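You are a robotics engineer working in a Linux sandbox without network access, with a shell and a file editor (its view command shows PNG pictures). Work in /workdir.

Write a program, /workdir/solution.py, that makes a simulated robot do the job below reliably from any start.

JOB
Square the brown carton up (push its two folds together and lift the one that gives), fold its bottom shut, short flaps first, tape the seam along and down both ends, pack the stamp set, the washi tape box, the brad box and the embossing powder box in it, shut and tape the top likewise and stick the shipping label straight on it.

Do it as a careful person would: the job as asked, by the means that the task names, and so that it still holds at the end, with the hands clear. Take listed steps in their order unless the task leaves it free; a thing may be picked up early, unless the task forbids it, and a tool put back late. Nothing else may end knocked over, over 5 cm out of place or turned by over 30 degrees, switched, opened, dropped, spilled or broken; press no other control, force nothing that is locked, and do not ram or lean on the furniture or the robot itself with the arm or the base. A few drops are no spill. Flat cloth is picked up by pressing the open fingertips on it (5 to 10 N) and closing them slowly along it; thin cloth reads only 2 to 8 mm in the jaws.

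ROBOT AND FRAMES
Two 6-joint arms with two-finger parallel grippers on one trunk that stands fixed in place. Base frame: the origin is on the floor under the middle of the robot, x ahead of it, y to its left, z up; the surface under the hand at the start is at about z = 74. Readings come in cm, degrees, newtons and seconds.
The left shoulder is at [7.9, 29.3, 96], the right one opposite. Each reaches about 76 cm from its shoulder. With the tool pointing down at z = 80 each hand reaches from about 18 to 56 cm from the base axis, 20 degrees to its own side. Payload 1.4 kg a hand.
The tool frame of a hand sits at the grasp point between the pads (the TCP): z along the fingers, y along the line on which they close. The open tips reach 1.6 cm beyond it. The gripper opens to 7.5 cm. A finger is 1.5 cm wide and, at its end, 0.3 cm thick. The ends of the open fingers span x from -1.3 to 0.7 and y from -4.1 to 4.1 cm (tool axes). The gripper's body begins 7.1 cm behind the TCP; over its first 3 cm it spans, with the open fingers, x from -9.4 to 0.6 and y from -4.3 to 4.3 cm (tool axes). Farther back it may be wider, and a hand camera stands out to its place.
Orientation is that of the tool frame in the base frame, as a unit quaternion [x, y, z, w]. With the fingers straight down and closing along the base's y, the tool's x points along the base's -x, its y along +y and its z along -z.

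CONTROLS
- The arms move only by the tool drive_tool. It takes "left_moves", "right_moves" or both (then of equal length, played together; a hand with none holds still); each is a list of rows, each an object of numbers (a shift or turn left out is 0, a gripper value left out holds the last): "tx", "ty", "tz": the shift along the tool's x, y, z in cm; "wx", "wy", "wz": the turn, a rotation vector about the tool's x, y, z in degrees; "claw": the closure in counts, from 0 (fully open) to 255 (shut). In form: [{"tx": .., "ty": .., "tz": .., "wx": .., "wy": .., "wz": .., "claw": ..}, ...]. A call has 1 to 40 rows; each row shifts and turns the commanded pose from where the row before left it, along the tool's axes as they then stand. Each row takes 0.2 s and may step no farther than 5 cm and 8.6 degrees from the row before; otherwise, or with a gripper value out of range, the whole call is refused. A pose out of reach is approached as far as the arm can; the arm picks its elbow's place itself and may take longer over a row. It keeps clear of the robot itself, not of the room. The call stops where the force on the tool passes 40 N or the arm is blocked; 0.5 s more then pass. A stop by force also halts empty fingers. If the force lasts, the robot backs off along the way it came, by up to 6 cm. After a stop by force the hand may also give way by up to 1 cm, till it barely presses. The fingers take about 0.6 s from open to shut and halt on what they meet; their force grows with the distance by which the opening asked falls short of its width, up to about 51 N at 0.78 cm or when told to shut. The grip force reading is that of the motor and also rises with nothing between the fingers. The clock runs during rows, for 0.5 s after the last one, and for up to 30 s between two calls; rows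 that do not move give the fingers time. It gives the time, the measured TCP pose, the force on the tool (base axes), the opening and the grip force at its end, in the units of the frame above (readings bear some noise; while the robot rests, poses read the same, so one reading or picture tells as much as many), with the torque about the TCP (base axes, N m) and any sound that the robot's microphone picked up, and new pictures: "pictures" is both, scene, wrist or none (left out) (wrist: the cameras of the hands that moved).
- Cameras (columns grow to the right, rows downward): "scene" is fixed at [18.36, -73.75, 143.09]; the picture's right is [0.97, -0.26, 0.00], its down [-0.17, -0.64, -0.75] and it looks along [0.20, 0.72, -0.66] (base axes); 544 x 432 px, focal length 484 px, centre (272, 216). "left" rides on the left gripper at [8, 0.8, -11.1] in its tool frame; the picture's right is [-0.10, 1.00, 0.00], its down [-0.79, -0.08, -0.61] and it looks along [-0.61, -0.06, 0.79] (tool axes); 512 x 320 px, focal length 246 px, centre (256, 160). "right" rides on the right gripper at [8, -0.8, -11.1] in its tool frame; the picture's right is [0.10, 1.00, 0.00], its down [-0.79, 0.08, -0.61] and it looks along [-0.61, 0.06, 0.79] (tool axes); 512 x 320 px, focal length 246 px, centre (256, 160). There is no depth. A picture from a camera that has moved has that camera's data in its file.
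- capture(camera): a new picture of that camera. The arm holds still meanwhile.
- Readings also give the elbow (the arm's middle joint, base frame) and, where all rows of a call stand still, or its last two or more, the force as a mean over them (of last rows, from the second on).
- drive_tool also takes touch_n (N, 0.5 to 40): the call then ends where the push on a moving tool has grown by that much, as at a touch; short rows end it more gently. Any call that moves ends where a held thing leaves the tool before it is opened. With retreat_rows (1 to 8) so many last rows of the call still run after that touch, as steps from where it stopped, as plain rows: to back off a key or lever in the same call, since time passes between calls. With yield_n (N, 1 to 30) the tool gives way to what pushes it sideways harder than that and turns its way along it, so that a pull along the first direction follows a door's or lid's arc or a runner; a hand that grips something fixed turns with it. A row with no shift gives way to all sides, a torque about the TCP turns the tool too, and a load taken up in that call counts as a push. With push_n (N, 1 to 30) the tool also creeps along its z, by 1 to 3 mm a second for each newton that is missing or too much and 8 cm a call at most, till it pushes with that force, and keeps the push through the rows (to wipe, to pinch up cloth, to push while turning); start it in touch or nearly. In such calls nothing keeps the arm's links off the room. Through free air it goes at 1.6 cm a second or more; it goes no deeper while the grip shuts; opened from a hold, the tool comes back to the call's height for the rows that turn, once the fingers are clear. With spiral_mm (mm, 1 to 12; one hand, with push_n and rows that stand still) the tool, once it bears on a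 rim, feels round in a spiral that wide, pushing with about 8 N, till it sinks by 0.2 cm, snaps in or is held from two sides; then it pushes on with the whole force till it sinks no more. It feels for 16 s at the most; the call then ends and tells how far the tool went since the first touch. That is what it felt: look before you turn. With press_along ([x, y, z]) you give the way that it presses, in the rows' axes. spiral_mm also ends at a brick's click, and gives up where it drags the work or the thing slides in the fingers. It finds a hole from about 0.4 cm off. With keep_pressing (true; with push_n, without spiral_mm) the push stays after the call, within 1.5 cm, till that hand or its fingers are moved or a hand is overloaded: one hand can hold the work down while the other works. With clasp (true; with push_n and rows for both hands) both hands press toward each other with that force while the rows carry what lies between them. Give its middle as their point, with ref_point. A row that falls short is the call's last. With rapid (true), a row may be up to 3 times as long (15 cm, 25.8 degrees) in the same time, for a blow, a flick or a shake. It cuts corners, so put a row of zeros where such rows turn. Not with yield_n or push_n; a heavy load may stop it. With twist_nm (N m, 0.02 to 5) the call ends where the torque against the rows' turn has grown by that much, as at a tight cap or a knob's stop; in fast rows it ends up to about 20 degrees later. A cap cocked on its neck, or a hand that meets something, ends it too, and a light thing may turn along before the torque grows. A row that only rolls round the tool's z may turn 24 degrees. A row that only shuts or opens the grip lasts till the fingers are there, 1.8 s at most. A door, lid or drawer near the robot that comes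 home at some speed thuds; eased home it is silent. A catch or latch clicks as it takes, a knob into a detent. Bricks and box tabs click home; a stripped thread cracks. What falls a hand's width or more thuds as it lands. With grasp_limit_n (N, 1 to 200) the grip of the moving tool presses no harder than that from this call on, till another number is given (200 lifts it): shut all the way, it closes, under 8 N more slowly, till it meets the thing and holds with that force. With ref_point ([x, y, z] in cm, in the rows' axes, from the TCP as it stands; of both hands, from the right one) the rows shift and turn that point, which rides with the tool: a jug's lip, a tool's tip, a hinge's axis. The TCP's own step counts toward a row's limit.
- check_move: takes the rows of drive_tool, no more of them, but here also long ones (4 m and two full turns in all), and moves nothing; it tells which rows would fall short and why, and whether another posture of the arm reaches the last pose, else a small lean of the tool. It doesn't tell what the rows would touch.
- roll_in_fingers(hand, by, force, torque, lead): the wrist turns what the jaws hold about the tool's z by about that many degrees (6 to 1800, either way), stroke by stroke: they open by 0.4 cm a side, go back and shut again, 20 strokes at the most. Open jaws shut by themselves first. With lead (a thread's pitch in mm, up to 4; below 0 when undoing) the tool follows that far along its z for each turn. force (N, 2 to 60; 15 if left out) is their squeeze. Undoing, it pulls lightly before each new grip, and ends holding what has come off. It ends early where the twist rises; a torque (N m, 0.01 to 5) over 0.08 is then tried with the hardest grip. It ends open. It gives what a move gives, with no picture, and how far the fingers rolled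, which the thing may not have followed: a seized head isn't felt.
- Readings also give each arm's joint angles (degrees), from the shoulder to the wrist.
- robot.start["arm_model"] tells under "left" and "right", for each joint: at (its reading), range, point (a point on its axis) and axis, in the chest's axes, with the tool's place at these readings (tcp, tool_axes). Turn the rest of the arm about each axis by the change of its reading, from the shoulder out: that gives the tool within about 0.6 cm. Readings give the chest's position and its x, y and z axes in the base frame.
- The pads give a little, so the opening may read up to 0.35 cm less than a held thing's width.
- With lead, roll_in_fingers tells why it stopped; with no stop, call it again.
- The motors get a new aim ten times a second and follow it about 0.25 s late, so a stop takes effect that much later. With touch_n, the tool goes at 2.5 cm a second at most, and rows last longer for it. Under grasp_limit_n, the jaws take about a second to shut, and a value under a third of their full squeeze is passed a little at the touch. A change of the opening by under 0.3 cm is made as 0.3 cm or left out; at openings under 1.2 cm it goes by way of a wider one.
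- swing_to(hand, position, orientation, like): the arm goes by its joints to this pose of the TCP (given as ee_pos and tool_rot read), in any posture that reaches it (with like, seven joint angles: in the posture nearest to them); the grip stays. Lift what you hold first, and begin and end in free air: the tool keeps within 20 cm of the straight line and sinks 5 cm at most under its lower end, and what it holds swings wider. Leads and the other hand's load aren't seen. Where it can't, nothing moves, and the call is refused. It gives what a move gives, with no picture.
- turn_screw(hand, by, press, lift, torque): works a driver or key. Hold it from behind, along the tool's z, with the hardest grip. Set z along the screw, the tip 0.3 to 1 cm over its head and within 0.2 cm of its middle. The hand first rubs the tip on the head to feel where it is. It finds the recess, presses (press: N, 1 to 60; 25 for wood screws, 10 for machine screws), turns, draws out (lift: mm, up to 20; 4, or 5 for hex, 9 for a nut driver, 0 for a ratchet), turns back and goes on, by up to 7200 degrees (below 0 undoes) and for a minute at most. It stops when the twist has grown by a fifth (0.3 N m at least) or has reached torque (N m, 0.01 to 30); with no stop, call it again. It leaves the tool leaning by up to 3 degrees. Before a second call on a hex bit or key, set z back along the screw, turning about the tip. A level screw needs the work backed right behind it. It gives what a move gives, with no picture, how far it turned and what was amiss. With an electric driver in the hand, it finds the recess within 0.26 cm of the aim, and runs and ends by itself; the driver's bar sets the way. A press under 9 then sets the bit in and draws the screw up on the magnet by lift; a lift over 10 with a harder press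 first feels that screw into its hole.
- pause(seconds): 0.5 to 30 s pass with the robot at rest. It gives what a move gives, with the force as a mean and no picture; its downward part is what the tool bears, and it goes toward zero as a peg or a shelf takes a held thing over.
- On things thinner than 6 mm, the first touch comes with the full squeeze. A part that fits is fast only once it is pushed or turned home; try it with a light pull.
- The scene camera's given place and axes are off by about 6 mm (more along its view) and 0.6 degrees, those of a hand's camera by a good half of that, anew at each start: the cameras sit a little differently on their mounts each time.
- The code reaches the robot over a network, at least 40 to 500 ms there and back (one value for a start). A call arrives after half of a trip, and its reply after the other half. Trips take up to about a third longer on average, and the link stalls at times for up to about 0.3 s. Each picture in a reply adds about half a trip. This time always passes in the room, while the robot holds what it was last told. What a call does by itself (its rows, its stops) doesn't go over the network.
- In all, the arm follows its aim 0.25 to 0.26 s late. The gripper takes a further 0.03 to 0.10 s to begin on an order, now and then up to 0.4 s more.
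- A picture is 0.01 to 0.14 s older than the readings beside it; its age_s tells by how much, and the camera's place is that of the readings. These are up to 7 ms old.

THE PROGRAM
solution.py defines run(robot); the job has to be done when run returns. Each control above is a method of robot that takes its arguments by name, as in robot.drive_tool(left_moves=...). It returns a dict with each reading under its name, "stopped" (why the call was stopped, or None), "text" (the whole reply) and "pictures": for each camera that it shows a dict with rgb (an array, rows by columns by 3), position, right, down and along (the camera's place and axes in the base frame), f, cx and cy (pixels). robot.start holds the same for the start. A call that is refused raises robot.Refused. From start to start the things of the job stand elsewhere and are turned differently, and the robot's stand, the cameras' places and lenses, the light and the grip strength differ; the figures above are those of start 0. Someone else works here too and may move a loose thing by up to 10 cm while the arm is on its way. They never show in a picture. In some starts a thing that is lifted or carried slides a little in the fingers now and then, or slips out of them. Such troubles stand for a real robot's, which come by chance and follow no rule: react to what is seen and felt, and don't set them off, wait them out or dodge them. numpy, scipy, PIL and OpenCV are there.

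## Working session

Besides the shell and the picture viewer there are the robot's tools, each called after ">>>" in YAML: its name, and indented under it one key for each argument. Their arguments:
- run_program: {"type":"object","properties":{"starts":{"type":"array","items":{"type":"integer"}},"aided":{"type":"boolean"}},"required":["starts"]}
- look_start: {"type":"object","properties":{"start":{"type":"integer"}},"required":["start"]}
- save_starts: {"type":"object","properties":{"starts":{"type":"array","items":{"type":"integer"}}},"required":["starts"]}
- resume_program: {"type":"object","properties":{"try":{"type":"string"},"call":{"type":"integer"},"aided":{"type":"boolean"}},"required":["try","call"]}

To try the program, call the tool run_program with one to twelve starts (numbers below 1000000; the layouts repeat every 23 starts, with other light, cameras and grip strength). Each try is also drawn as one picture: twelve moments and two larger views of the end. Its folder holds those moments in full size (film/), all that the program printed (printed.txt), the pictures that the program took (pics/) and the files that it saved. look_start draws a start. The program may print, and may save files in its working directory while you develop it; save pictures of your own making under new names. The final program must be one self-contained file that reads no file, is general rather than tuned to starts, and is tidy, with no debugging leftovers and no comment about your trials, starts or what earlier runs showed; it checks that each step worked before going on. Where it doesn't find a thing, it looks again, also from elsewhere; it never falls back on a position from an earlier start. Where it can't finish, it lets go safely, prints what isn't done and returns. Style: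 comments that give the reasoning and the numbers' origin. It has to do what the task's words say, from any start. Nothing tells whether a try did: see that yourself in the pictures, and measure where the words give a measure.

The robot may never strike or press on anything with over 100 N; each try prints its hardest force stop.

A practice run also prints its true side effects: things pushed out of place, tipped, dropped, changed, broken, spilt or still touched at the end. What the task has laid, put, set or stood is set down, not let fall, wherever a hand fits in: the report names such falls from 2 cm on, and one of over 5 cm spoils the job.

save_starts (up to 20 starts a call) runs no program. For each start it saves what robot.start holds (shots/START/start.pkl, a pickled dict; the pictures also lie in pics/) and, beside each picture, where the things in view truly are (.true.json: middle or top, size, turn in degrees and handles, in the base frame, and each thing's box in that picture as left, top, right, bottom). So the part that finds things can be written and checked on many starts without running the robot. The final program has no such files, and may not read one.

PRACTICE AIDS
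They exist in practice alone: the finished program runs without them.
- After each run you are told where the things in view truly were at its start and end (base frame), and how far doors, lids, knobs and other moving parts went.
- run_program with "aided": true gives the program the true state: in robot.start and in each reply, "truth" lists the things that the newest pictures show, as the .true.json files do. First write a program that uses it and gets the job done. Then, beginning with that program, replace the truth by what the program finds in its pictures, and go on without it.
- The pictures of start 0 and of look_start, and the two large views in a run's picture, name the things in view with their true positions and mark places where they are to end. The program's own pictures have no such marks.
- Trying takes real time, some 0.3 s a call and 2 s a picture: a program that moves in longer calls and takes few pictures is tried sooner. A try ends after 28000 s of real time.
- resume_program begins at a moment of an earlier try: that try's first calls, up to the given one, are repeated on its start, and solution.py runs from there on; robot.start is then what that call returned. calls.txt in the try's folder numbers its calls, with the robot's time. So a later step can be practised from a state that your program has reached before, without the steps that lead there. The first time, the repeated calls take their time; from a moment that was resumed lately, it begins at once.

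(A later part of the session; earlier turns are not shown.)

```bash
cd /workdir && cat src/f_carton.py
```

```text
# ------------------------------------------------------------------ the carton

END = LENGTH / 2 + CARD  # from the carton's middle to the outside of a short wall
LEFT_TILT, RIGHT_TILT = 30, 25  # so far outward the fingers lean at the folds
KEPT = 0.55  # the share of a bend that a crease keeps
WRIST_TURN = 55  # of a quarter turn the hands make so much; the table does the rest as the carton lands on an edge
OFF_MIDDLE = 3.2  # 1.2 cm short of a flap's crease


def blend(a, b, share):
    """The carton part of the way from one place on the table to another."""
    return a.placed(a.p + share * (b.p - a.p), heading(a.R) + share * wrap(heading(b.R) - heading(a.R)))


class CartonWork(Bench):
    squarings = 0

    def both(self, aim, *keys):
        return {arm: [aim(arm, *key) for key in keys] for arm in self.arms}

    def begin(self, aim, hover, near, outcomes=(), claws=None):
        """Bring both hands up to the carton and see that it has stayed put; it may be left in any of the outcomes."""
        self.go({arm: aim(arm, *hover) for arm in self.arms}, claws or dict.fromkeys(self.arms, 0))
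        self.check_carton()
        self.watched, self.doubts = [], list(outcomes)
        self.move(self.both(aim, near))
        self.settle(*self.arms)

    def places(self, carton, yaws, near):
        """The carton at each free place on the table, those near the given spot and of the first yaws first."""
        def cost(place):
            return math.hypot(1.3 * (place[0] - near[0]), place[1] - near[1]) + 1.5 * yaws.index(place[2])

        boxes = self.obstacles(self.carton)[1:] + STAND
        shapes = {yaw: carton.placed(O, yaw).balls() for yaw in yaws}
        for x, y, yaw in sorted(itertools.product(np.arange(28, 56, 2.0), np.arange(-36, 4, 2.0), yaws), key=cost):
            balls = shapes[yaw] + (x, y, 0, 0)
            if x > self.near_edge + 8 + abs(yaw) / 15 and clearance(balls, boxes) > 1.2:
                yield carton.placed((x, y), yaw)

    # ------------------------------------------------------------------ squaring

    def fold_aim(self, arm, carton, way, shear, force=0.0, rise=0.0, lean=0.0, down=0.0, gap=0.0):
        """A fingertip's edge on a fold, with the front wall risen about its right crease.

        The walls only part if the push is level with the creases. So the fingers lean outward, and the
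        right ones are opened till the inner tip is 0.84 cm up when the outer one stands on the table.
        """
        offset, pitch, width = way
        G = Rz(heading(carton.R))
        e, d = G[:, 0], -G[:, 1]
        foot = V(*carton.p[:2], TABLE + CARD) + (LENGTH - WIDTH * cos(carton.shear)) / 2 * d
        left = foot + LENGTH * (sin(rise) * Z - cos(rise) * d)
        right = foot + WIDTH * (sin(shear - rise) * Z + cos(shear - rise) * d)
        tilt = LEFT_TILT if arm is self.left else -RIGHT_TILT
        R = frame(np.tan(np.radians(tilt)) * d + np.tan(np.radians(pitch)) * e - Z, -e)
        at = V(0.4 if pitch else -0.3, -arm.sign * (width / 2 + 0.3), 1.6)
        push = arm.sign * force * unit(right - left)
        if arm is self.left:
            return Aim(left + offset * e - gap * d, turn(-lean * e) @ R, at, push * (1, 1, not down) - down * Z)
        return Aim(right + offset * e + gap * d, R, at, push - down * Z * (shear < 5))

    def plan_squaring(self, carton):
        """Where along the folds both hands have room, and how far each must pitch. Pushes out of line would spin it."""
        shear, boxes = carton.shear, self.obstacles(self.carton)[1:]
        states = [(shear, 0, 0, -LEFT_TILT * (shear < 20), 0, 0.7), (90,), (125, 0, 24, 12), (156, 0, 43, 12)]
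        states += [(2, 4, 0, -LEFT_TILT, 2.5, -2), (2, 22, 0, 0, 7)] if shear < 20 else [(shear, 2)]

        def rate(arm, way):
            aims = [self.fold_aim(arm, carton, way, *state) for state in states]
            return self.rate(arm, aims + [aims[0].moved(7 * Z)], boxes, (), way[2])

        def plan(offset):
            found = {arm: best([(offset, pitch, (arm is self.right) * (1.4 + pitch**2 / 3000)) for pitch in (0, 10, 20, 30)],
                               functools.partial(rate, arm), 2.6) for arm in self.arms}
            return {arm: way for arm, (way, _) in found.items()}, min(rating for _, rating in found.values())

        return best(map(plan, (0, 1.5, -1.5, 3, -3)), lambda plan: plan[1], 2.6)[0]

    def drag_aim(self, arm, flat, way, force=0.0):
        along, pitch = way
        p = V(*flat.p[:2], TABLE + 1.1) + Rz(heading(flat.R)) @ V(along, 11 * arm.sign, 0)
        out = Rz(math.degrees(math.atan2(*(p - shoulder(arm.sign))[1::-1])))
        return Aim(p, out @ Ry(-pitch) @ DOWN, TIP, -force * Z)

    def drag(self, goal):
        """Pull the flat carton along under two fingertips, which grip it better than the table does."""
        flat, ways, tops = self.carton, {}, dict.fromkeys(self.arms, 0)
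        for arm in self.arms:
            ways[arm] = best(itertools.product((0, -3, -8), (10, 25, 40, 55)), lambda way: self.rate(
                arm, [self.drag_aim(arm, place, way).moved(up * Z) for place in (flat, goal) for up in (0.5, 7)],
                self.obstacles(self.carton)[1:]), 3)[0]

        def aim(arm, share, up, force=0):
            aim = self.drag_aim(arm, blend(flat, goal, share), ways[arm], force)
            return aim.moved((tops[arm] + up) * Z, aim.push)

        self.begin(aim, (0, 7), (0, 1))
        tops = self.land({arm: aim(arm, 0, 0) for arm in self.arms})
        self.move(self.both(aim, (0, 0, 3.5), (0.5, 0, 3.5), (1, 0, 3.5)), step=0.8)
        for _ in range(3):  # the soft arms trail by some cm under the pull
            self.move({arm: arm.aim.moved((aim(arm, 1, 0).p - arm.point()) * (X + Y), arm.aim.push) for arm in self.arms}, step=0.8)
            self.note("drag", *[aim(arm, 1, 0).p - arm.point() for arm in self.arms])
        self.move(self.both(aim, (1, 0, 3.5), (1, 0)), step=0.8)
        self.carton = goal
        self.move(self.both(aim, (1, 7)))

    def square_up(self, least=76):
        """Open the carton, from a place where both hands have room, till it stands square by itself."""
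        for attempt in range(7):
            self.know_carton()
            if self.carton.shear > least:
                return
            if self.carton.shear < 20 and self.plan_squaring(self.carton)[1] < (1 if attempt < 2 else -0.5):
                spots = self.places(self.carton, (0, -10, 10, -20), V(38, -18))
                goal, rating = best(itertools.islice(spots, 60), lambda flat: self.plan_squaring(flat)[1], 2.2)
                if rating > self.plan_squaring(self.carton)[1] + 0.5:
                    self.drag(goal)
                    continue
            self.square()
        raise Trouble("the carton does not stay square")

    def square(self):
        """Push the folds together, lift the right one, and bend the walls past square as they spring back."""
        carton, found = self.carton, dict.fromkeys(self.arms, O)
        ways, rating = self.plan_squaring(carton)
        if rating < -0.5:
            raise NoRoom("no room at the carton's folds")
        # 2 mm off the crease's height halves the opening moment, so further tries feel a little above and below.
        force, wider = ((20, 0), (24, -0.3), (24, 0.3))[self.squarings % 3]
        ways[self.right] += V(0, 0, wider)
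        self.squarings += carton.shear < 20

        def aim(arm, *state, up=0):
            aim = self.fold_aim(arm, carton, ways[arm], *state)
            return aim.moved(found[arm] + up * Z, aim.push)

        def start(arm, up, down=0):
            return aim(arm, carton.shear, 0, 0, upright, down, 0.7, up=up)

        def missed(arm, axis):
            return (arm.point() - aim(arm, 2).p) @ axis * axis

        left, right, along, upright = *self.arms, Rz(heading(carton.R))[:, 1], -LEFT_TILT * (carton.shear < 20)
        self.begin(start, (7,), (1,), map(carton.sheared, (2, 25, 50, 70, 87)), {arm: ways[arm][2] for arm in self.arms})
        self.land({arm: start(arm, 0) for arm in self.arms}, 4)
        self.move({arm: arm.aim.moved(O, start(arm, 0, 4).push) for arm in self.arms})
        if carton.shear < 20:
            # Leaning fingers wedge when they slide on the table. So the right ones stand still as a stop, and the
            # left ones bring the carton up to them upright.
            found = {left: missed(left, Z), right: missed(right, Z) + missed(right, along)}
            self.move({left: aim(left, 2, 4, 0, upright, 2.5, found[right] @ along - 1), right: aim(right, 2, 0, 0, 0, 7)}, step=0.4)
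            self.note("touch", *[arm.point() - aim(arm, 2).p for arm in self.arms], *found.values())
            found[left] = found[left] + missed(left, along)
            self.move({left: aim(left, 2, 4, 0, 0, 3, up=0.3)}, swing=3)
            found = {arm: found[arm] + missed(arm, Z) + missed(arm, along) for arm in self.arms}
            self.note("touch", *found.values(), norm(left.point() - right.point()))
            for shear, pushes in ((2, (7, 2)), (2, (13, 10)), (2, (force, force)), (12, (force, force))):
                self.move({arm: aim(arm, shear, push, 0, 0, 7) for arm, push in zip(self.arms, pushes)}, step=0.4)
                self.note("lift", *[arm.point() - arm.aim.p for arm in self.arms])
                if left.point()[2] > left.aim.p[2] + 0.4 or norm(left.point() - right.point()) < 32.3:
                    raise Trouble("a fingertip is not on its fold")
        # The toggle needs less and less force as it opens.
        rising = [(shear, force, 0, 0, 3) for shear, force in ((20, 14), (30, 9), (45, 6), (60, 4), (72, 2))]
        self.move(self.both(aim, *[s for s in rising if s[0] > carton.shear], (88, 2, 2, 12)), step=1.2)
        self.note("up", *[arm.point() - arm.aim.p for arm in self.arms])
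        # The creases keep about 0.6 of their greatest bend, and more the longer it lasts.
        self.move(self.both(aim, *[(s, 1.5, 2 + 0.6 * (s - 88), 12) for s in np.linspace(100, 156, 5)]), step=1.2)
        self.note("over", *[arm.point() - arm.aim.p for arm in self.arms])
        self.pause(8)
        self.move(self.both(aim, *[(s, 1, 2 + 0.6 * (s - 100), 12) for s in np.linspace(144, 100, 4)],
                            (92, 0, 0, 12), (84, 0, 0, 12, 0, 1.2)), step=1.2)
        self.carton = carton.sheared(87)
        self.move({arm: arm.aim.moved(carton.R @ V(5, 3 * arm.sign, 0)) for arm in self.arms})

    # ------------------------------------------------------------------ carrying

    @staticmethod
    def clamp_aim(arm, carton, way, p, yaw, tumble, gap=0.0, force=0.0, down=0.0):
        """The flat back of the shut fingers on a short wall; their edges, and their ends from 45 degrees on, would slip.

        Two pushes that are not in line shear an open tube, so they are set off to open it rather than close it.
        """
        lean, pitch = way
        G = Rz(yaw)
        axes = G @ Ry(tumble) @ Rz(-heading(carton.R)) @ carton.R
        R = turn(min(carton.shear - 87, 0) * axes[:, 2]) @ G @ Ry(min(tumble, WRIST_TURN) - pitch) @ Rx(-arm.sign * lean) @ DOWN
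        return Aim(p + arm.sign * axes @ V(-0.4 * carton.is_tube(), END + gap, 0), R, V(0, -0.3 * arm.sign, 1.6),
                   -arm.sign * force * G[:, 1] - down * Z)

    @staticmethod
    def carry_path(start, goal, tumble):
        """The point between the fingertips, the yaw and the tumble on the way.

        To tumble, it is held off its middle toward the end that goes up, so that its weight turns it the right way.
        """
        a, b = heading(start.R), heading(goal.R)
        if not tumble:
            return [(start.p + share * (goal.p - start.p) + up * Z, a + share * (b - a), 0)
                    for share, up in ((0, 0), (0, 1), (0.33, 1), (0.67, 1), (1, 1), (1, 0.4), (1, 0))]
        first, last = start.p - OFF_MIDDLE * Rz(a)[:, 0], goal.p + OFF_MIDDLE * Z
        corners = (goal.corners() - last) @ Rz(b)
        edge = corners[np.argmin(corners @ Ry(WRIST_TURN - 90)[2])] * (1, 0, 1)
        landing = [(last + Rz(b) @ (edge - Ry(angle - 90) @ edge), b, angle) for angle in (WRIST_TURN, 68, 80, 90)]
        high = TABLE + norm(edge) + 0.8
        # It leaves the table slowly, when the hands have all but turned; else it would swing past upright.
        return [(first, a, 0)] + [
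            (V(*(first + share * (landing[0][0] - first))[:2], high - low), a + share * (b - a), turned * WRIST_TURN)
            for share, low, turned in ((0.05, 2.6, 0.35), (0.1, 0.9, 0.9), (0.3, 0, 1), (1, 0, 1))] + landing

    def plan_carry(self, start, goal, tumble):
        path, boxes, ways, ratings = self.carry_path(start, goal, tumble), self.obstacles(self.carton), {}, []
        shape = start.balls()
        shape[:, :3] = (shape[:, :3] - path[0][0]) @ Rz(path[0][1])
        swept = np.vstack([np.c_[p + shape[:, :3] @ (Rz(yaw) @ Ry(min(over + swing, tumble))).T, shape[:, 3]]
                           for p, yaw, over in path[1:-1] for swing in {0, tumble / 3}])
        ratings.append(4 * clearance(swept, boxes[1:] + STAND))
        pitches = (45, 35, 55, 25, 65) if tumble else (15, 0, 30, 45, -15, 60)
        for arm in self.arms:
            def rate(way):
                aims = [self.clamp_aim(arm, start, way, *key) for key in (path[-1] + (0, 7), path[0] + (2,), path[4], path[-1] + (2,))]
                rating = self.rate(arm, aims + [backed(aims[1], 5), backed(aims[3], 5)], boxes)
                if way[0] < 30:  # so upright a hand may bear on the carton with more than its fingertips
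                    return min(rating, 2, self.rate(arm, [self.clamp_aim(arm, start, way, *path[0])], (), start.boxes()))
                return rating

            if min(ratings) < -0.5:
                break
            ways[arm], rating = best(itertools.product((38, 30, 24), pitches), rate, 2.6)
            ratings.append(rating)
        return ways, min(ratings)

    def carry(self, goal, tumble=0):
        """Clamp the carton between the hands and set it down as the goal, tumbled about its length."""
        start = self.carton
        ways, rating = self.plan_carry(start, goal, tumble)
        if rating < -0.5:
            raise NoRoom("no room to take the carton between the hands")
        path, grip = self.carry_path(start, goal, tumble), 4.5 if start.is_tube() else 7

        def aim(arm, key, gap, force=0, down=0, back=0):
            aim = self.clamp_aim(arm, start, ways[arm], *key, gap, force, down)
            return backed(aim, back) if back else aim

        self.begin(aim, (path[0], 2, 0, 0, 5), (path[0], 2), (start, goal))
        self.move(self.both(aim, (path[0], 0), (path[0], 0, grip)), step=0.6)
        span = norm(self.left.point() - self.right.point())
        self.note("clamp", span, list(ways.values()), *[arm.point() - arm.aim.p for arm in self.arms])
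        if abs(span - 2 * END) > 2.5:
            raise Trouble("the hands did not meet the carton's ends")
        self.move(self.both(aim, *[(key, 0, grip) for key in path[1:5]]), step=1.2, swing=4)
        self.note("carried")
        with contextlib.suppress(Stopped):  # once the carton stands, a stretched arm that presses on counts as blocked
            self.move(self.both(aim, *[(key, 0, grip, 1) for key in path[5:]]), step=0.8)
        self.note("carried")
        self.move(self.both(aim, (path[-1], 0), (path[-1], 2.5)), step=0.6)
        self.carton = goal
        self.move(self.both(aim, (path[-1], 2.5, 0, 0, 5)))

    def nudge(self, goal):
        """Push the carton toward the goal with one fingertip on a wall; False if no hand gets at a wall that would do."""
        carton, boxes, yaw = self.carton, self.obstacles(self.carton), heading(self.carton.R)
        gap, upright = min(0.5, clearance(carton.balls(), boxes[1:]) - 0.2), abs(carton.R[2, 2]) > 0.9
        walls = [(90, END, WIDTH), (-90, END, WIDTH), (0, WIDTH / 2 + CARD, LENGTH), (180, WIDTH / 2 + CARD, LENGTH)] \
            if upright else [(90, END, HEIGHT), (-90, END, HEIGHT)]
        pushes = [(Rz(yaw + angle), V(-half, share * length, -1), far)
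                  for angle, half, length in walls for share in (0, 0.33, -0.33) for far in (6, 3.5)]

        def outcome(push):
            """It slides and turns as if its whole weight stood 9 cm from its middle."""
            G, (_, lever, _), far = push
            shift = far / (1 + (lever / 9)**2)
            return carton.placed(carton.p + shift * G[:, 0], yaw - math.degrees(shift * lever / 9**2))

        def cost(place):
            return norm((place.p - goal.p)[:2]) + abs(wrap(heading(place.R) - heading(goal.R))) / 5

        def aims(push, way):
            (G, point, far), (lean, swing, roll) = push, way
            touch = Aim(carton.p + G @ point, G @ Rz(swing) @ Ry(-lean) @ Rz(roll) @ DOWN)
            return [backed(touch.moved(-2.5 * G[:, 0]), 5)] + [touch.moved(by * G[:, 0]) for by in (-2.5, 0, far)]

        def rate(option):
            arm, push, way = option
            path = aims(push, way)
            return min(self.rate(arm, path[:3], boxes, carton.boxes()), self.rate(arm, path[3:], boxes))

        def helps(place):
            return cost(place) < cost(carton) - 1 and place.p[0] > self.near_edge + 7 and clearance(place.balls(), boxes[1:]) > gap

        pushes = sorted((push for push in pushes if helps(outcome(push))), key=lambda push: cost(outcome(push)))
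        ways = list(itertools.product((35, 55, 15, 70), (0, 40, -40, 75, -75), (90, -90, 0)))
        option, rating = best(((arm, push, way) for push in pushes for way in ways for arm in self.arms), rate, 1.5)
        self.note("nudge", option and (option[0].side, heading(option[1][0]), option[1][1:], option[2], outcome(option[1])), rating)
        if rating < 0:
            return False
        arm, push, way = option
        hover, near, _, end = aims(push, way)
        self.park(self.other(arm))
        self.go({arm: hover}, {arm: 0})
        self.check_carton()
        self.watched, self.carton = [], outcome(push)
        self.move({arm: near})
        self.move({arm: [end, near, hover]}, step=0.7)
        return True

    def bring(self, rate, yaws, near, enough=1):
        """Have the carton at a place that rates well for what comes next."""
        for _ in range(5):
            self.know_carton()
            here = rate(self.carton)
            if here > enough:
                return

            def worth(goal):
                rating = rate(goal)
                return min(rating, 2 * self.plan_carry(self.carton, goal, 0)[1] + 1) if rating > max(here, 0) else rating

            goals = list(itertools.islice(self.places(self.carton, yaws, near), 250))
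            goal, rating = best(goals if self.plan_carry(self.carton, self.carton, 0)[1] > -0.5 else [], worth, 2)
            self.note("bring", here, goal, rating)
            if rating >= max(here + 0.5, 0):
                self.carry(goal)
            elif here > -0.3 or not goals or not self.nudge(goals[0]):
                break
        self.know_carton()
        if rate(self.carton) < -0.3:
            raise NoRoom("no place for the carton where the hands have room")

    def plan_tumble(self, carton, tries):
        goals = self.places(carton.moved(O, carton.R @ Ry(90)), (round(heading(carton.R)), -5), carton.p)
        return best(itertools.islice(goals, tries), lambda goal: self.plan_carry(carton, goal, 90)[1], 2)

    def upend(self):
        """Quarter turns about its length, the upper side away from the robot, till the end in hand is up."""
        for _ in range(6):
            self.know_carton()
            if self.carton.R[2, 2] > 0.9:
                return
            if self.carton.is_tube():
                self.square_up(70)  # lying, it sags under its own weight
            self.bring(lambda carton: self.plan_tumble(carton, 2)[1], (-5, -15, 5), V(40, -14))
            self.carry(self.plan_tumble(self.carton, 12)[0] or self.carton, 90)
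        raise Trouble("the carton does not stand on its end")

    # --------------------------------------------------------------------- flaps

    @staticmethod
    def flap_aim(arm, carton, way, angle, lever, force=0.0, gap=0.0):
        """A fingertip on the outer face of a flap that stands at this angle, so far from its crease.

        The left hand has the left short flap or the far long one, the right hand the opposite one.
        """
        short, offset, R = way
        out = arm.sign * (Y if short else X)
        crease = out * (LENGTH if short else WIDTH) / 2 + offset * (X if short else Y) + (HEIGHT / 2 - 0.4 * short) * Z
        normal, reach = cos(angle) * out + sin(angle) * Z, cos(angle) * Z - sin(angle) * out
        return Aim(carton.p + carton.R @ (crease + lever * reach + (0.5 + gap) * normal), carton.R @ R @ DOWN,
                   TIP if short else V(0.4, 0, 1.6), -force * carton.R @ (normal + 0.14 * cos(angle) * reach))

    def plan_pair(self, carton, options, keys, walls=()):
        ways, ratings = {}, []
        boxes = self.obstacles(self.carton) + [carton.boxes()[k] for k in walls]
        for arm in self.arms:
            ways[arm], rating = best(options[arm], lambda way: self.rate(
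                arm, [self.flap_aim(arm, carton, way, *key) for key in keys], boxes), 2.6)
            ratings.append(rating)
        gap = self.apart({arm: self.flap_aim(arm, carton, ways[arm], 90, 4.8) for arm in self.arms})
        return ways, min(*ratings, 2 * (gap - 1))

    def plan_shorts(self, carton, spread=0):
        """The backs of the fingers push, since their edges slip; 2.8 cm off the middle the hand fits between the long flaps."""
        options = {arm: [(True, -2.8, Ry(-pitch) @ Rx(-arm.sign * lean)) for lean in leans for pitch in (10, 22, 34)]
                   for arm, leans in zip(self.arms, ((40, 50, 60), (30, 20, 12)))}
        return self.plan_pair(carton, options, ((-spread, 6.2, 0, 5), (-spread, 6, 3), (45, 5.3, 4), (95, 4.8, 4)), (4, 6))

    def plan_longs(self, carton):
        """The hands lean apart, but push at the same place along the seam, or the carton would spin."""
        turns = {self.left: [(out, along, roll) for along in (40, 52, 62) for out, roll in ((15, 90), (8, 50), (0, 0))],
                 self.right: [(15, along, roll) for roll in (90, 75, 60) for along in (40, 32, 50)]}

        def plan(y):
            options = {arm: [(False, y, Rx(-arm.sign * along) @ Ry(arm.sign * out) @ Rz(-arm.sign * roll))
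                             for out, along, roll in turns[arm]] for arm in self.arms}
            return self.plan_pair(carton, options, ((0, 6.2, 0, 5), (0, 6, 5), (45, 5.3, 6), (90, 4.8, 7)))

        return best(map(plan, (0, 3, 5.5)), lambda plan: plan[1], 2.2)[0]

    def fold_pair(self, plan):
        """Fold two opposite flaps by turns: one push alone slides the carton, and of two equal ones only one gives.

        So one fingertip pushes near its flap's edge, while the other bears against its own near the crease.
        """
        carton, (ways, rating) = self.carton, plan
        short = ways[self.left][0]
        if rating < -0.5:
            raise Trouble("the flaps are out of reach")
        self.note("ways", [rotvec(way[2]) for way in ways.values()], ways[self.left][1], rating)
        # A short crease gives at about 12 N cm, a long one at 25; a tip with force to spare would run off the edge.
        high, low, force, full = (5.1, 3, 2.3, 3.5) if short else (5.9, 3.3, 5, 5)
        across, rests = carton.R[:, int(short)], dict(zip(self.arms, np.minimum(carton.flaps[0, short::2], 40)))

        def aim(arm, *key):
            return self.flap_aim(arm, carton, ways[arm], *key)

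        def rested(arm, lever, gap):
            return aim(arm, rests[arm], lever, 0, gap)

        def loaded(arm, share):
            """Where the flap stands once it bears so much of the load that it was last bent with."""
            return rests[arm] + 4 + share * max(0, rests[arm] * (1 / KEPT - 1))

        def reached(arm):
            """The flap's angle by the fingertip on it, and how far that is from the crease."""
            p = arm.point() - aim(arm, 0, 0, 0, -0.5).p
            if math.hypot(p @ across, p[2]) > FLAP + 0.1:
                raise Trouble("a fingertip slid off its flap")
            self.note("pair", arm.side, math.degrees(math.atan2(-arm.sign * p @ across, p[2])) + 5, math.hypot(p @ across, p[2]), carton, carton.R.T @ (arm.point() - arm.aim.p))
            # The tip stands off the card's middle by 0.5 cm, which is 5 degrees at this lever.
            return math.degrees(math.atan2(-arm.sign * p @ across, p[2])) + 5, math.hypot(p @ across, p[2])

        self.begin(rested, (high, 5), (high, 1.5), [carton.folded(int(short), *pair) for pair in itertools.product((15, 50), repeat=2)])
        for arm, goal in ((self.right, 34), (self.left, 52), (self.right, 66), (self.left, 68)):
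            stop, push, angle = self.other(arm), force, loaded(arm, 1)
            held = loaded(stop, 0.67)
            post = aim(stop, held, low, 1)

            def brace(angle, push):
                return post.moved(O, post.push * np.clip(push * cos(angle) / cos(held), 1.5, 1.4 * full))

            self.move({arm: [rested(arm, high, 0.5), rested(arm, high, 0), aim(arm, angle, high, 0.7 * push)],
                       stop: [rested(stop, low, 0.5), rested(stop, low, 0), brace(angle, 0.7 * push)]}, step=0.8)
            origin, (angle, lever), higher = carton.p - stop.point() @ across * across, reached(arm), 0
            while angle < goal:
                # Led along its stiff length, a finger slides down the flap and loses its lever; so it is sent higher.
                higher = np.clip(higher + 0.7 * (high - angle / 120 - lever), 0, FLAP - 0.7 - high)
                self.move({arm: aim(arm, min(92, angle + 12), high - angle / 120 + higher, push), stop: brace(angle + 6, push)}, step=0.7)
                carton.p = origin + stop.point() @ across * across  # if it slides, the bracing tip goes with it
                before, (angle, lever) = angle, reached(arm)
                push += 0.7 * (angle < before + 5)
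                if push > 2 * full:
                    raise Trouble("the flaps jam")
            rests[arm] = KEPT * angle
            self.move({arm: rested(arm, high - 0.4, 0.5), stop: rested(stop, low, 0.5)}, step=0.8)
        # From here on the pushes point down enough for the table to hold the carton.
        self.move(self.both(rested, (5.1, 0.5)), step=0.8)
        self.move(self.both(aim, (60, 5.1, 0.5 * full), (75, 5.1, full)), step=0.7)
        for push in full * V(1.3, 1.6, 2):
            self.move(self.both(aim, (90, 5.1, push)), step=0.7)
            self.note("flat")
            if min(reached(arm)[0] for arm in self.arms) > 84:
                break
        if min(reached(arm)[0] for arm in self.arms) < 72:
            raise Trouble("the flaps do not lie down")
        self.pause(1 if short else 8)
        self.move(self.both(aim, (90, 4.8, 3), (70, 5, 2), (45, 5, 0, 1), (25, 6.2, 0, 4)), step=1)
        carton.flaps[0, short::2] = 54

    @staticmethod
    def deep_aim(arm, carton, inward, up, out=0.0, down=0.0):
        """A fingertip so far in from a short wall and above the rim, with room to go down inside.

        The left hand, which has far to reach, leans over the wall with the straight edge of its fingers.
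        The right one stands upright across the carton; only high up can it lean, and there it must.
        """
        G, high = carton.R, np.clip((up + 1) / 6, 0, 1.5)
        if arm.sign > 0:
            x, R = -1.2, Rx(-np.clip(45 + 5 * up, 24, 45)) @ Rz(-90)
        else:
            x, R = -2.8, Ry(-22 * high) @ Rx(2 + 10 * high)
        return Aim(carton.p + G @ V(x, arm.sign * (LENGTH / 2 - inward), HEIGHT / 2 + up), G @ R @ DOWN,
                   V(0.2, 0, 1.6), G @ V(0, arm.sign * out, -down))

    def rate_deep(self, carton):
        return min(self.rate(arm, [self.deep_aim(arm, carton, *key) for key in ((3, 9), (4, 4), (4, 0.5), (2.4, -4.5))],
                             self.obstacles(self.carton)) for arm in self.arms)

    def bend_shorts(self, most, force):
        """A crease keeps about 0.6 of its greatest bend, so the short flaps are pushed far down inside."""
        carton = self.carton

        def aim(arm, *key):
            return self.deep_aim(arm, carton, *key)

        lever = 5.4
        deepest = (lever * sin(most) - 0.5 * cos(most), lever * cos(most) + 0.5 * sin(most) - 0.4,
                   -force * cos(most), force * sin(most))
        self.begin(aim, (3, 9), (4, 4.5), [carton.folded(1, 60, 60)])
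        self.move(self.both(aim, (4.5, 2.5, 0, 1), (4.5, 0.5, 0, 2), (4, -1.5, 0, 3), deepest), step=1)
        self.note("shorts", *[carton.R.T @ (arm.point() - arm.aim.p) for arm in self.arms])
        self.move(self.both(aim, (4, 0.5), (4, -1.5, 0, 2), deepest), step=1)
        self.pause(20)  # held bent, card creeps and keeps a little more
        self.move(self.both(aim, (3.5, -1), (4, 4), (3, 9)), step=1.5)
        carton.flaps[0, 1::2], carton.shear = 88, 90

    def spread_shorts(self):
        """The hand with its camera is longer than the carton, so the short flaps have to lean out."""
        carton, ways = self.carton, self.plan_shorts(self.carton, 40)[0]

        def aim(arm, angle, lever, force=0, gap=0):
            return self.flap_aim(arm, carton, ways[arm], angle, lever, -force, -1 - gap)

        self.begin(aim, (0, 11, 0, 2), (0, 8.5, 0, 2), [carton.folded(1, 0, 0)])
        self.move(self.both(aim, (0, 5.5, 0, 2), (0, 5.5), *[(-angle, 5.5, 3) for angle in (10, 30, 50, 65)]), step=1)
        self.move(self.both(aim, (-35, 5.5), (-10, 8), (0, 11)), step=1.5)
        carton.flaps[0, 1::2] = -26
```

```bash
cd /workdir && awk '/MARK square/,/Trying again: a short/' runs/131_start55/log.txt | cut -c1-210 | head -120
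```

```text
   real 138 s cpu 23 MARK square 105 t 202.2
#105 bring -1.6 C(42.0,-20.0,-5.0 s92) 2.6 
#110 check C(51.8,-18.8,2.2 s92) 0.25 1.0 
#115 clamp 20.5 ((38 15) (38 15)) [0.1 -0.1 0.4] [-0.4 0.1 -0.5] 
#116 carried true(42.6,-19.9,82.0,-4.8) s86 b:1/-0/0/-0 t:0/-0/0/0
#117 carried true(42.9,-20.1,81.6,-4.8) s86 b:1/-0/0/-0 t:0/-0/0/0
#124 watch C(42.4,-20.1,-4.4 s87) 0.25 [0.0 0.0 0.0 0.0] true(42.8,-20.1,81.3,-5.1) s86 b:1/-0/0/-0 t:0/-0/0/0
#129 check C(42.2,-20.4,-4.6 s87) 0.18 0.99 
#132 clamp 20.8 ((38 45) (38 65)) [0.1 -0.0 0.3] [-0.2 -0.1 -0.3] 
#133 carried true(32.5,-19.4,87.6,-1.4) s87 b:1/-0/0/-0 t:0/-0/0/0
#134 carried true(41.5,-20.0,87.4,-0.8) s86 b:1/-0/0/-0 t:0/-0/0/0
#141 watch C(36.9,-20.2,4.1 s87) 0.36 [0.0 0.0 0.0 0.0] true(37.8,-20.1,85.9,5.3) s85 b:1/-0/0/-0 t:0/-0/0/1
   real 151 s cpu 26 MARK up 141 t 286.6
#141 flaps [-6.0 0.0 3.0 0.0] true(37.8,-20.1,85.9,5.3) s85 b:1/-0/0/-0 t:0/-0/0/1
#141 flaps [-6.0 0.0 3.0 0.0] true(37.8,-20.1,85.9,5.3) s85 b:1/-0/0/-0 t:0/-0/0/1
#141 ways ([-39.9 -9.6 -3.5] [29.9 -9.8 2.6]) -2.8 2.6 
#146 check C(37.2,-20.3,4.1 s87) 0.37 1.0 
#149 pair right 2.6 5.0 C(36.9,-20.2,4.1 s87) [-0.2 -0.1 -0.1] true(37.9,-20.5,85.9,5.6) s85 b:3/4/0/-0 t:0/-0/0/1
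#151 pair right 11.1 4.9 C(36.9,-20.3,4.1 s87) [0.1 -0.3 -0.1] true(38.0,-20.4,85.9,6.2) s84 b:6/10/0/-0 t:0/-0/0/1
#153 pair right 14.6 4.9 C(36.9,-20.3,4.1 s87) [0.2 -0.7 -0.0] true(38.0,-20.4,85.9,6.5) s84 b:6/14/0/-0 t:0/-0/0/1
#155 pair right 16.4 4.8 C(36.9,-20.2,4.1 s87) [0.2 -0.8 -0.0] true(38.0,-20.4,85.9,7.0) s83 b:6/16/0/-0 t:0/-0/0/1
#157 pair right 19.4 4.8 C(36.9,-20.2,4.1 s87) [0.3 -0.8 -0.1] true(38.0,-20.3,85.9,7.1) s83 b:8/18/0/-0 t:0/-0/0/1
#159 pair right 24.8 4.8 C(36.9,-20.2,4.1 s87) [0.3 -0.7 -0.2] true(38.0,-20.3,85.9,7.1) s83 b:8/24/0/-0 t:0/-0/0/1
#161 pair right 29.7 4.7 C(36.9,-20.2,4.1 s87) [0.3 -0.8 -0.2] true(38.0,-20.3,85.9,7.1) s83 b:8/29/0/-1 t:0/-0/0/1
#163 pair right 34.5 4.7 C(36.9,-20.2,4.1 s87) [0.4 -0.8 -0.2] true(38.0,-20.3,85.9,7.1) s83 b:8/35/0/-2 t:0/-0/0/1
#166 pair left 1.2 5.3 C(36.9,-20.2,4.1 s87) [0.1 0.2 0.2] true(38.0,-20.1,85.9,7.6) s81 b:7/19/0/-2 t:0/-0/0/1
#168 pair left 8.8 5.1 C(36.9,-20.1,4.1 s87) [0.2 0.4 -0.0] true(38.0,-20.1,85.9,7.6) s81 b:14/20/0/-1 t:0/-0/0/1
#170 pair left 11.8 4.9 C(36.9,-20.1,4.1 s87) [0.2 0.7 0.0] true(38.0,-20.1,85.9,7.6) s81 b:18/20/-0/-1 t:0/-0/0/1
#172 pair left 17.8 4.5 C(36.9,-20.1,4.1 s87) [0.3 0.7 -0.4] true(37.0,-20.3,85.9,14.9) s74 b:18/20/-2/-3 t:0/-0/0/1
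#174 pair left 18.5 4.5 C(36.9,-20.1,4.1 s87) [0.2 1.1 -0.5] true(37.0,-20.4,85.9,15.1) s74 b:18/20/-2/-3 t:0/-0/0/1
#176 pair left 19.2 4.5 C(36.9,-20.1,4.1 s87) [0.1 1.3 -0.7] true(37.0,-20.4,85.9,15.6) s72 b:18/20/-3/-4 t:0/-0/0/1
#178 pair left 21.2 4.6 C(36.9,-20.1,4.1 s87) [0.0 1.3 -0.9] true(37.0,-20.5,85.9,15.7) s72 b:20/20/-4/-4 t:0/-0/0/1
#180 pair left 23.5 4.6 C(36.9,-20.1,4.1 s87) [0.0 1.5 -1.1] true(37.0,-20.5,85.9,15.7) s72 b:21/20/-4/-4 t:0/-0/0/1
#182 pair left 25.7 4.5 C(36.9,-20.1,4.1 s87) [-0.1 1.6 -1.1] true(36.9,-20.5,85.9,15.9) s72 b:23/20/-5/-4 t:0/-0/0/1
#184 pair left 27.3 4.6 C(36.9,-20.2,4.1 s87) [-0.2 1.6 -0.9] true(36.9,-20.6,85.9,16.0) s71 b:25/20/-6/-4 t:0/-0/0/1
Trying again: the flaps jam
#193 watch C(37.8,-24.5,20.7 s103) 0.2 [0.0 0.0 0.0 0.0] true(36.6,-20.6,85.9,19.0) s72 b:10/15/-1/-2 t:0/-0/1/1
#198 watch C(35.9,-20.5,19.0 s74) 0.29 [0.0 0.0 0.0 0.0] true(36.6,-20.6,85.9,19.0) s72 b:10/15/-1/-2 t:0/-0/1/1
#198 flaps [-6.0 9.0 3.0 3.0] true(36.6,-20.6,85.9,19.0) s72 b:10/15/-1/-2 t:0/-0/1/1
#198 flaps [-3.0 9.0 3.0 3.0] true(36.6,-20.6,85.9,19.0) s72 b:10/15/-1/-2 t:0/-0/1/1
#198 ways ([-39.9 -9.6 -3.5] [12.0 -10.0 1.0]) -2.8 3.0 
#202 check C(36.1,-20.8,17.8 s74) 0.27 1.0 
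#208 pair right 12.4 5.1 C(35.9,-20.5,19.0 s74) [-0.2 0.3 -0.0] true(35.3,-21.5,85.9,29.5) s75 b:11/16/-1/-2 t:0/-0/1/1
#210 pair right 18.8 5.0 C(35.8,-20.5,19.0 s74) [0.1 -0.4 0.1] true(35.4,-21.4,85.9,30.3) s73 b:13/21/-1/-4 t:0/-0/-0/1
#212 pair right 21.5 4.9 C(35.8,-20.5,19.0 s74) [0.3 -0.7 0.2] true(35.4,-21.4,85.9,30.6) s73 b:13/22/-1/-4 t:0/-0/-1/1
#214 pair right 24.1 4.9 C(35.9,-20.5,19.0 s74) [0.3 -0.8 0.2] true(35.5,-21.4,85.9,31.0) s73 b:13/25/-1/-5 t:0/-0/-1/1
#216 pair right 25.5 4.9 C(35.8,-20.5,19.0 s74) [0.4 -0.7 0.3] true(35.5,-21.4,85.9,31.0) s73 b:13/26/-1/-6 t:0/-0/-1/1
#218 pair right 25.9 4.9 C(35.8,-20.5,19.0 s74) [0.4 -0.8 0.4] true(35.5,-21.4,85.9,31.0) s72 b:13/27/-2/-6 t:0/-0/-1/1
#220 pair right 27.8 4.8 C(35.9,-20.5,19.0 s74) [0.4 -0.8 0.3] true(35.5,-21.4,85.9,31.0) s72 b:13/29/-2/-7 t:0/-0/-1/1
#222 pair right 29.5 4.8 C(35.9,-20.5,19.0 s74) [0.3 -0.8 0.3] true(35.5,-21.4,85.9,31.0) s72 b:13/30/-2/-8 t:0/-0/-1/1
#224 pair right 30.9 4.8 C(35.9,-20.5,19.0 s74) [0.4 -0.8 0.4] true(35.5,-21.4,85.9,31.0) s72 b:14/32/-2/-8 t:0/-0/-1/1
Trying again: the flaps jam
#233 watch C(34.5,-20.5,31.0 s74) 0.38 [-3.0 15.0 3.0 15.0] true(35.3,-20.6,85.9,30.7) s75 b:10/15/-2/-2 t:0/-0/-0/1
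#233 flaps [-3.0 9.0 0.0 15.0] true(35.3,-20.6,85.9,30.7) s75 b:10/15/-2/-2 t:0/-0/-0/1
#233 bring -2.4 C(40.0,-20.0,15.0 s74) 3.4 
#238 check C(34.6,-20.7,31.0 s74) 0.29 0.98 
#242 clamp 21.1 ((38 15) (38 15)) [0.1 0.4 0.0] [-0.0 -0.2 -0.2] 
#243 carried true(40.9,-20.1,86.8,14.8) s77 b:10/15/-2/-2 t:0/-0/-0/-0
#244 carried true(41.0,-20.1,86.0,14.5) s77 b:10/15/-1/-2 t:0/-0/-0/-0
#251 watch C(40.0,-20.3,15.1 s77) 0.33 [0.0 0.0 0.0 0.0] true(40.9,-20.1,85.9,14.8) s77 b:10/15/-1/-2 t:0/-0/-0/-0
#251 flaps [-6.0 6.0 0.0 15.0] true(40.9,-20.1,85.9,14.8) s77 b:10/15/-1/-2 t:0/-0/-0/-0
#251 ways ([-39.9 -9.6 -3.5] [12.0 -10.0 1.0]) -2.8 3.5 
#256 check C(40.1,-20.0,15.0 s77) 0.36 1.0 
#260 pair right 24.4 4.9 C(40.0,-20.3,15.1 s77) [0.1 -0.6 0.0] true(40.0,-20.6,85.9,21.6) s77 b:13/23/-1/-3 t:0/-0/-0/-0
#262 pair right 27.1 4.9 C(40.0,-20.3,15.1 s77) [0.1 -0.7 0.3] true(40.0,-20.6,85.9,21.9) s77 b:14/25/-1/-3 t:0/-0/-0/-0
#264 pair right 29.3 4.9 C(40.0,-20.4,15.1 s77) [0.2 -0.7 0.3] true(40.0,-20.6,85.9,21.9) s77 b:15/27/-1/-4 t:0/-0/-0/-0
#266 pair right 30.7 4.8 C(40.0,-20.3,15.1 s77) [0.2 -0.7 0.4] true(40.0,-20.6,85.9,22.2) s77 b:15/29/-1/-4 t:0/-0/-0/-0
#268 pair right 33.8 4.8 C(40.0,-20.4,15.1 s77) [0.2 -0.7 0.3] true(40.0,-20.6,85.9,22.2) s77 b:15/32/-1/-5 t:0/-0/-0/-0
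#270 pair right 34.8 4.7 C(40.0,-20.3,15.1 s77) [0.2 -0.8 0.3] true(40.0,-20.6,85.9,22.2) s77 b:16/33/-1/-6 t:0/-0/-0/-0
#273 pair left 14.4 5.4 C(40.0,-20.3,15.1 s77) [0.3 -0.1 0.2] true(39.8,-20.5,85.9,23.2) s77 b:18/18/-1/-1 t:0/-0/-0/-0
#275 pair left 21.8 4.8 C(40.0,-20.3,15.1 s77) [0.5 0.4 -0.1] true(39.2,-20.8,85.9,26.8) s73 b:21/18/-4/-3 t:0/-0/0/-0
#277 pair left 27.1 4.2 C(40.0,-20.3,15.1 s77) [0.3 0.7 -0.5] true(38.6,-21.2,85.9,31.3) s69 b:21/19/-6/-5 t:0/-0/0/-0
#279 pair left 31.7 4.2 C(40.0,-20.3,15.1 s77) [0.2 1.2 -0.8] true(38.2,-21.4,85.9,33.8) s66 b:21/19/-7/-6 t:0/-0/0/-0
#281 pair left 41.8 4.1 C(40.0,-20.3,15.1 s77) [-0.1 1.2 -1.3] true(37.5,-22.1,85.9,39.6) s60 b:17/19/-7/-8 t:0/-0/0/-0
#283 pair left 59.7 3.8 C(40.0,-20.4,15.1 s77) [-0.2 1.5 -1.8] true(36.9,-22.8,85.9,44.6) s53 b:12/18/-5/-9 t:0/-0/0/-0
#286 pair right 30.4 4.9 C(40.0,-20.4,15.1 s77) [0.3 -0.7 0.2] true(36.7,-21.4,85.9,43.4) s57 b:10/15/-3/-6 t:0/-0/0/-0
#288 pair right 33.9 4.7 C(40.0,-20.4,15.1 s77) [0.3 -0.7 0.2] true(36.8,-21.3,85.9,44.0) s55 b:10/15/-3/-7 t:0/-0/-0/-0
#290 pair right 37.8 4.6 C(40.0,-20.3,15.1 s77) [0.4 -0.6 0.1] true(36.7,-21.1,85.9,45.0) s54 b:9/15/-3/-7 t:0/-0/-0/-0
#292 pair right 45.6 4.5 C(40.0,-20.3,15.1 s77) [0.4 -0.6 -0.2] true(36.8,-20.8,85.9,46.0) s51 b:8/16/-3/-8 t:0/-0/-0/-0
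#294 pair right 52.9 4.2 C(40.0,-20.3,15.1 s77) [0.3 -0.9 -0.3] true(36.8,-20.6,85.9,47.2) s49 b:8/16/-3/-9 t:0/-0/-1/-0
#296 pair right 63.0 4.2 C(40.0,-20.3,15.1 s77) [0.1 -1.1 -0.5] true(36.9,-20.2,85.9,47.8) s46 b:7/14/-3/-8 t:0/-0/-1/-0
#298 pair right 73.4 4.4 C(40.0,-20.2,15.1 s77) [0.2 -1.1 -0.3] true(37.0,-19.8,85.9,49.4) s42 b:7/12/-3/-7 t:0/-0/-1/-0
#301 pair left 64.9 4.0 C(40.0,-20.2,15.1 s77) [-0.1 0.8 -0.7] true(37.4,-22.0,85.9,54.4) s44 b:9/11/-4/-6 t:0/-0/-0/-0
#303 pair left 86.3 3.9 C(40.0,-20.1,15.1 s77) [-0.2 1.0 -1.0] true(37.2,-22.1,85.9,55.7) s42 b:8/10/-4/-6 t:0/-0/-0/-0
#307 flat true(36.9,-21.1,85.9,57.3) s35 b:7/12/-4/-8 t:0/-0/-0/-0
#308 pair left 83.3 4.1 C(40.0,-20.1,15.1 s77) [-0.3 1.1 0.3] true(36.9,-21.1,85.9,57.3) s35 b:7/12/-4/-8 t:0/-0/-0/-0
#309 pair right 81.8 3.5 C(40.0,-20.1,15.1 s77) [1.0 -1.7 0.3] true(36.9,-21.1,85.9,57.3) s35 b:7/12/-4/-8 t:0/-0/-0/-0
#310 flat true(36.9,-21.1,85.9,57.1) s35 b:7/12/-5/-9 t:0/-0/-0/-0
#311 pair left 83.0 4.1 C(40.0,-20.1,15.1 s77) [-0.4 1.1 0.3] true(36.9,-21.1,85.9,57.1) s35 b:7/12/-5/-9 t:0/-0/-0/-0
#312 pair right 83.9 3.5 C(40.0,-20.1,15.1 s77) [1.0 -1.7 0.2] true(36.9,-21.1,85.9,57.1) s35 b:7/12/-5/-9 t:0/-0/-0/-0
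#313 flat true(36.9,-21.1,85.9,57.1) s35 b:7/12/-5/-9 t:0/-0/-0/-0
#314 pair left 83.4 4.1 C(40.0,-20.1,15.1 s77) [-0.4 1.1 0.3] true(36.9,-21.1,85.9,57.1) s35 b:7/12/-5/-9 t:0/-0/-0/-0
#315 pair right 88.1 3.3 C(40.0,-20.1,15.1 s77) [1.0 -1.8 -0.1] true(36.9,-21.1,85.9,57.1) s35 b:7/12/-5/-9 t:0/-0/-0/-0
#316 pair left 83.4 4.1 C(40.0,-20.1,15.1 s77) [-0.4 1.1 0.3] true(36.9,-21.1,85.9,57.1) s35 b:7/12/-5/-9 t:0/-0/-0/-0
#317 pair right 88.1 3.3 C(40.0,-20.1,15.1 s77) [1.0 -1.8 -0.1] true(36.9,-21.1,85.9,57.1) s35 b:7/12/-5/-9 t:0/-0/-0/-0
#324 watch C(36.5,-21.1,49.3 s64) 0.36 [0.0 0.0 0.0 0.0] true(37.2,-21.1,85.9,50.0) s61 b:7/9/-2/-2 t:0/-0/-0/-1
#324 flaps [-3.0 6.0 0.0 9.0] true(37.2,-21.1,85.9,50.0) s61 b:7/9/-2/-2 t:0/-0/-0/-1
Trying again: a short flap has not been folded
```

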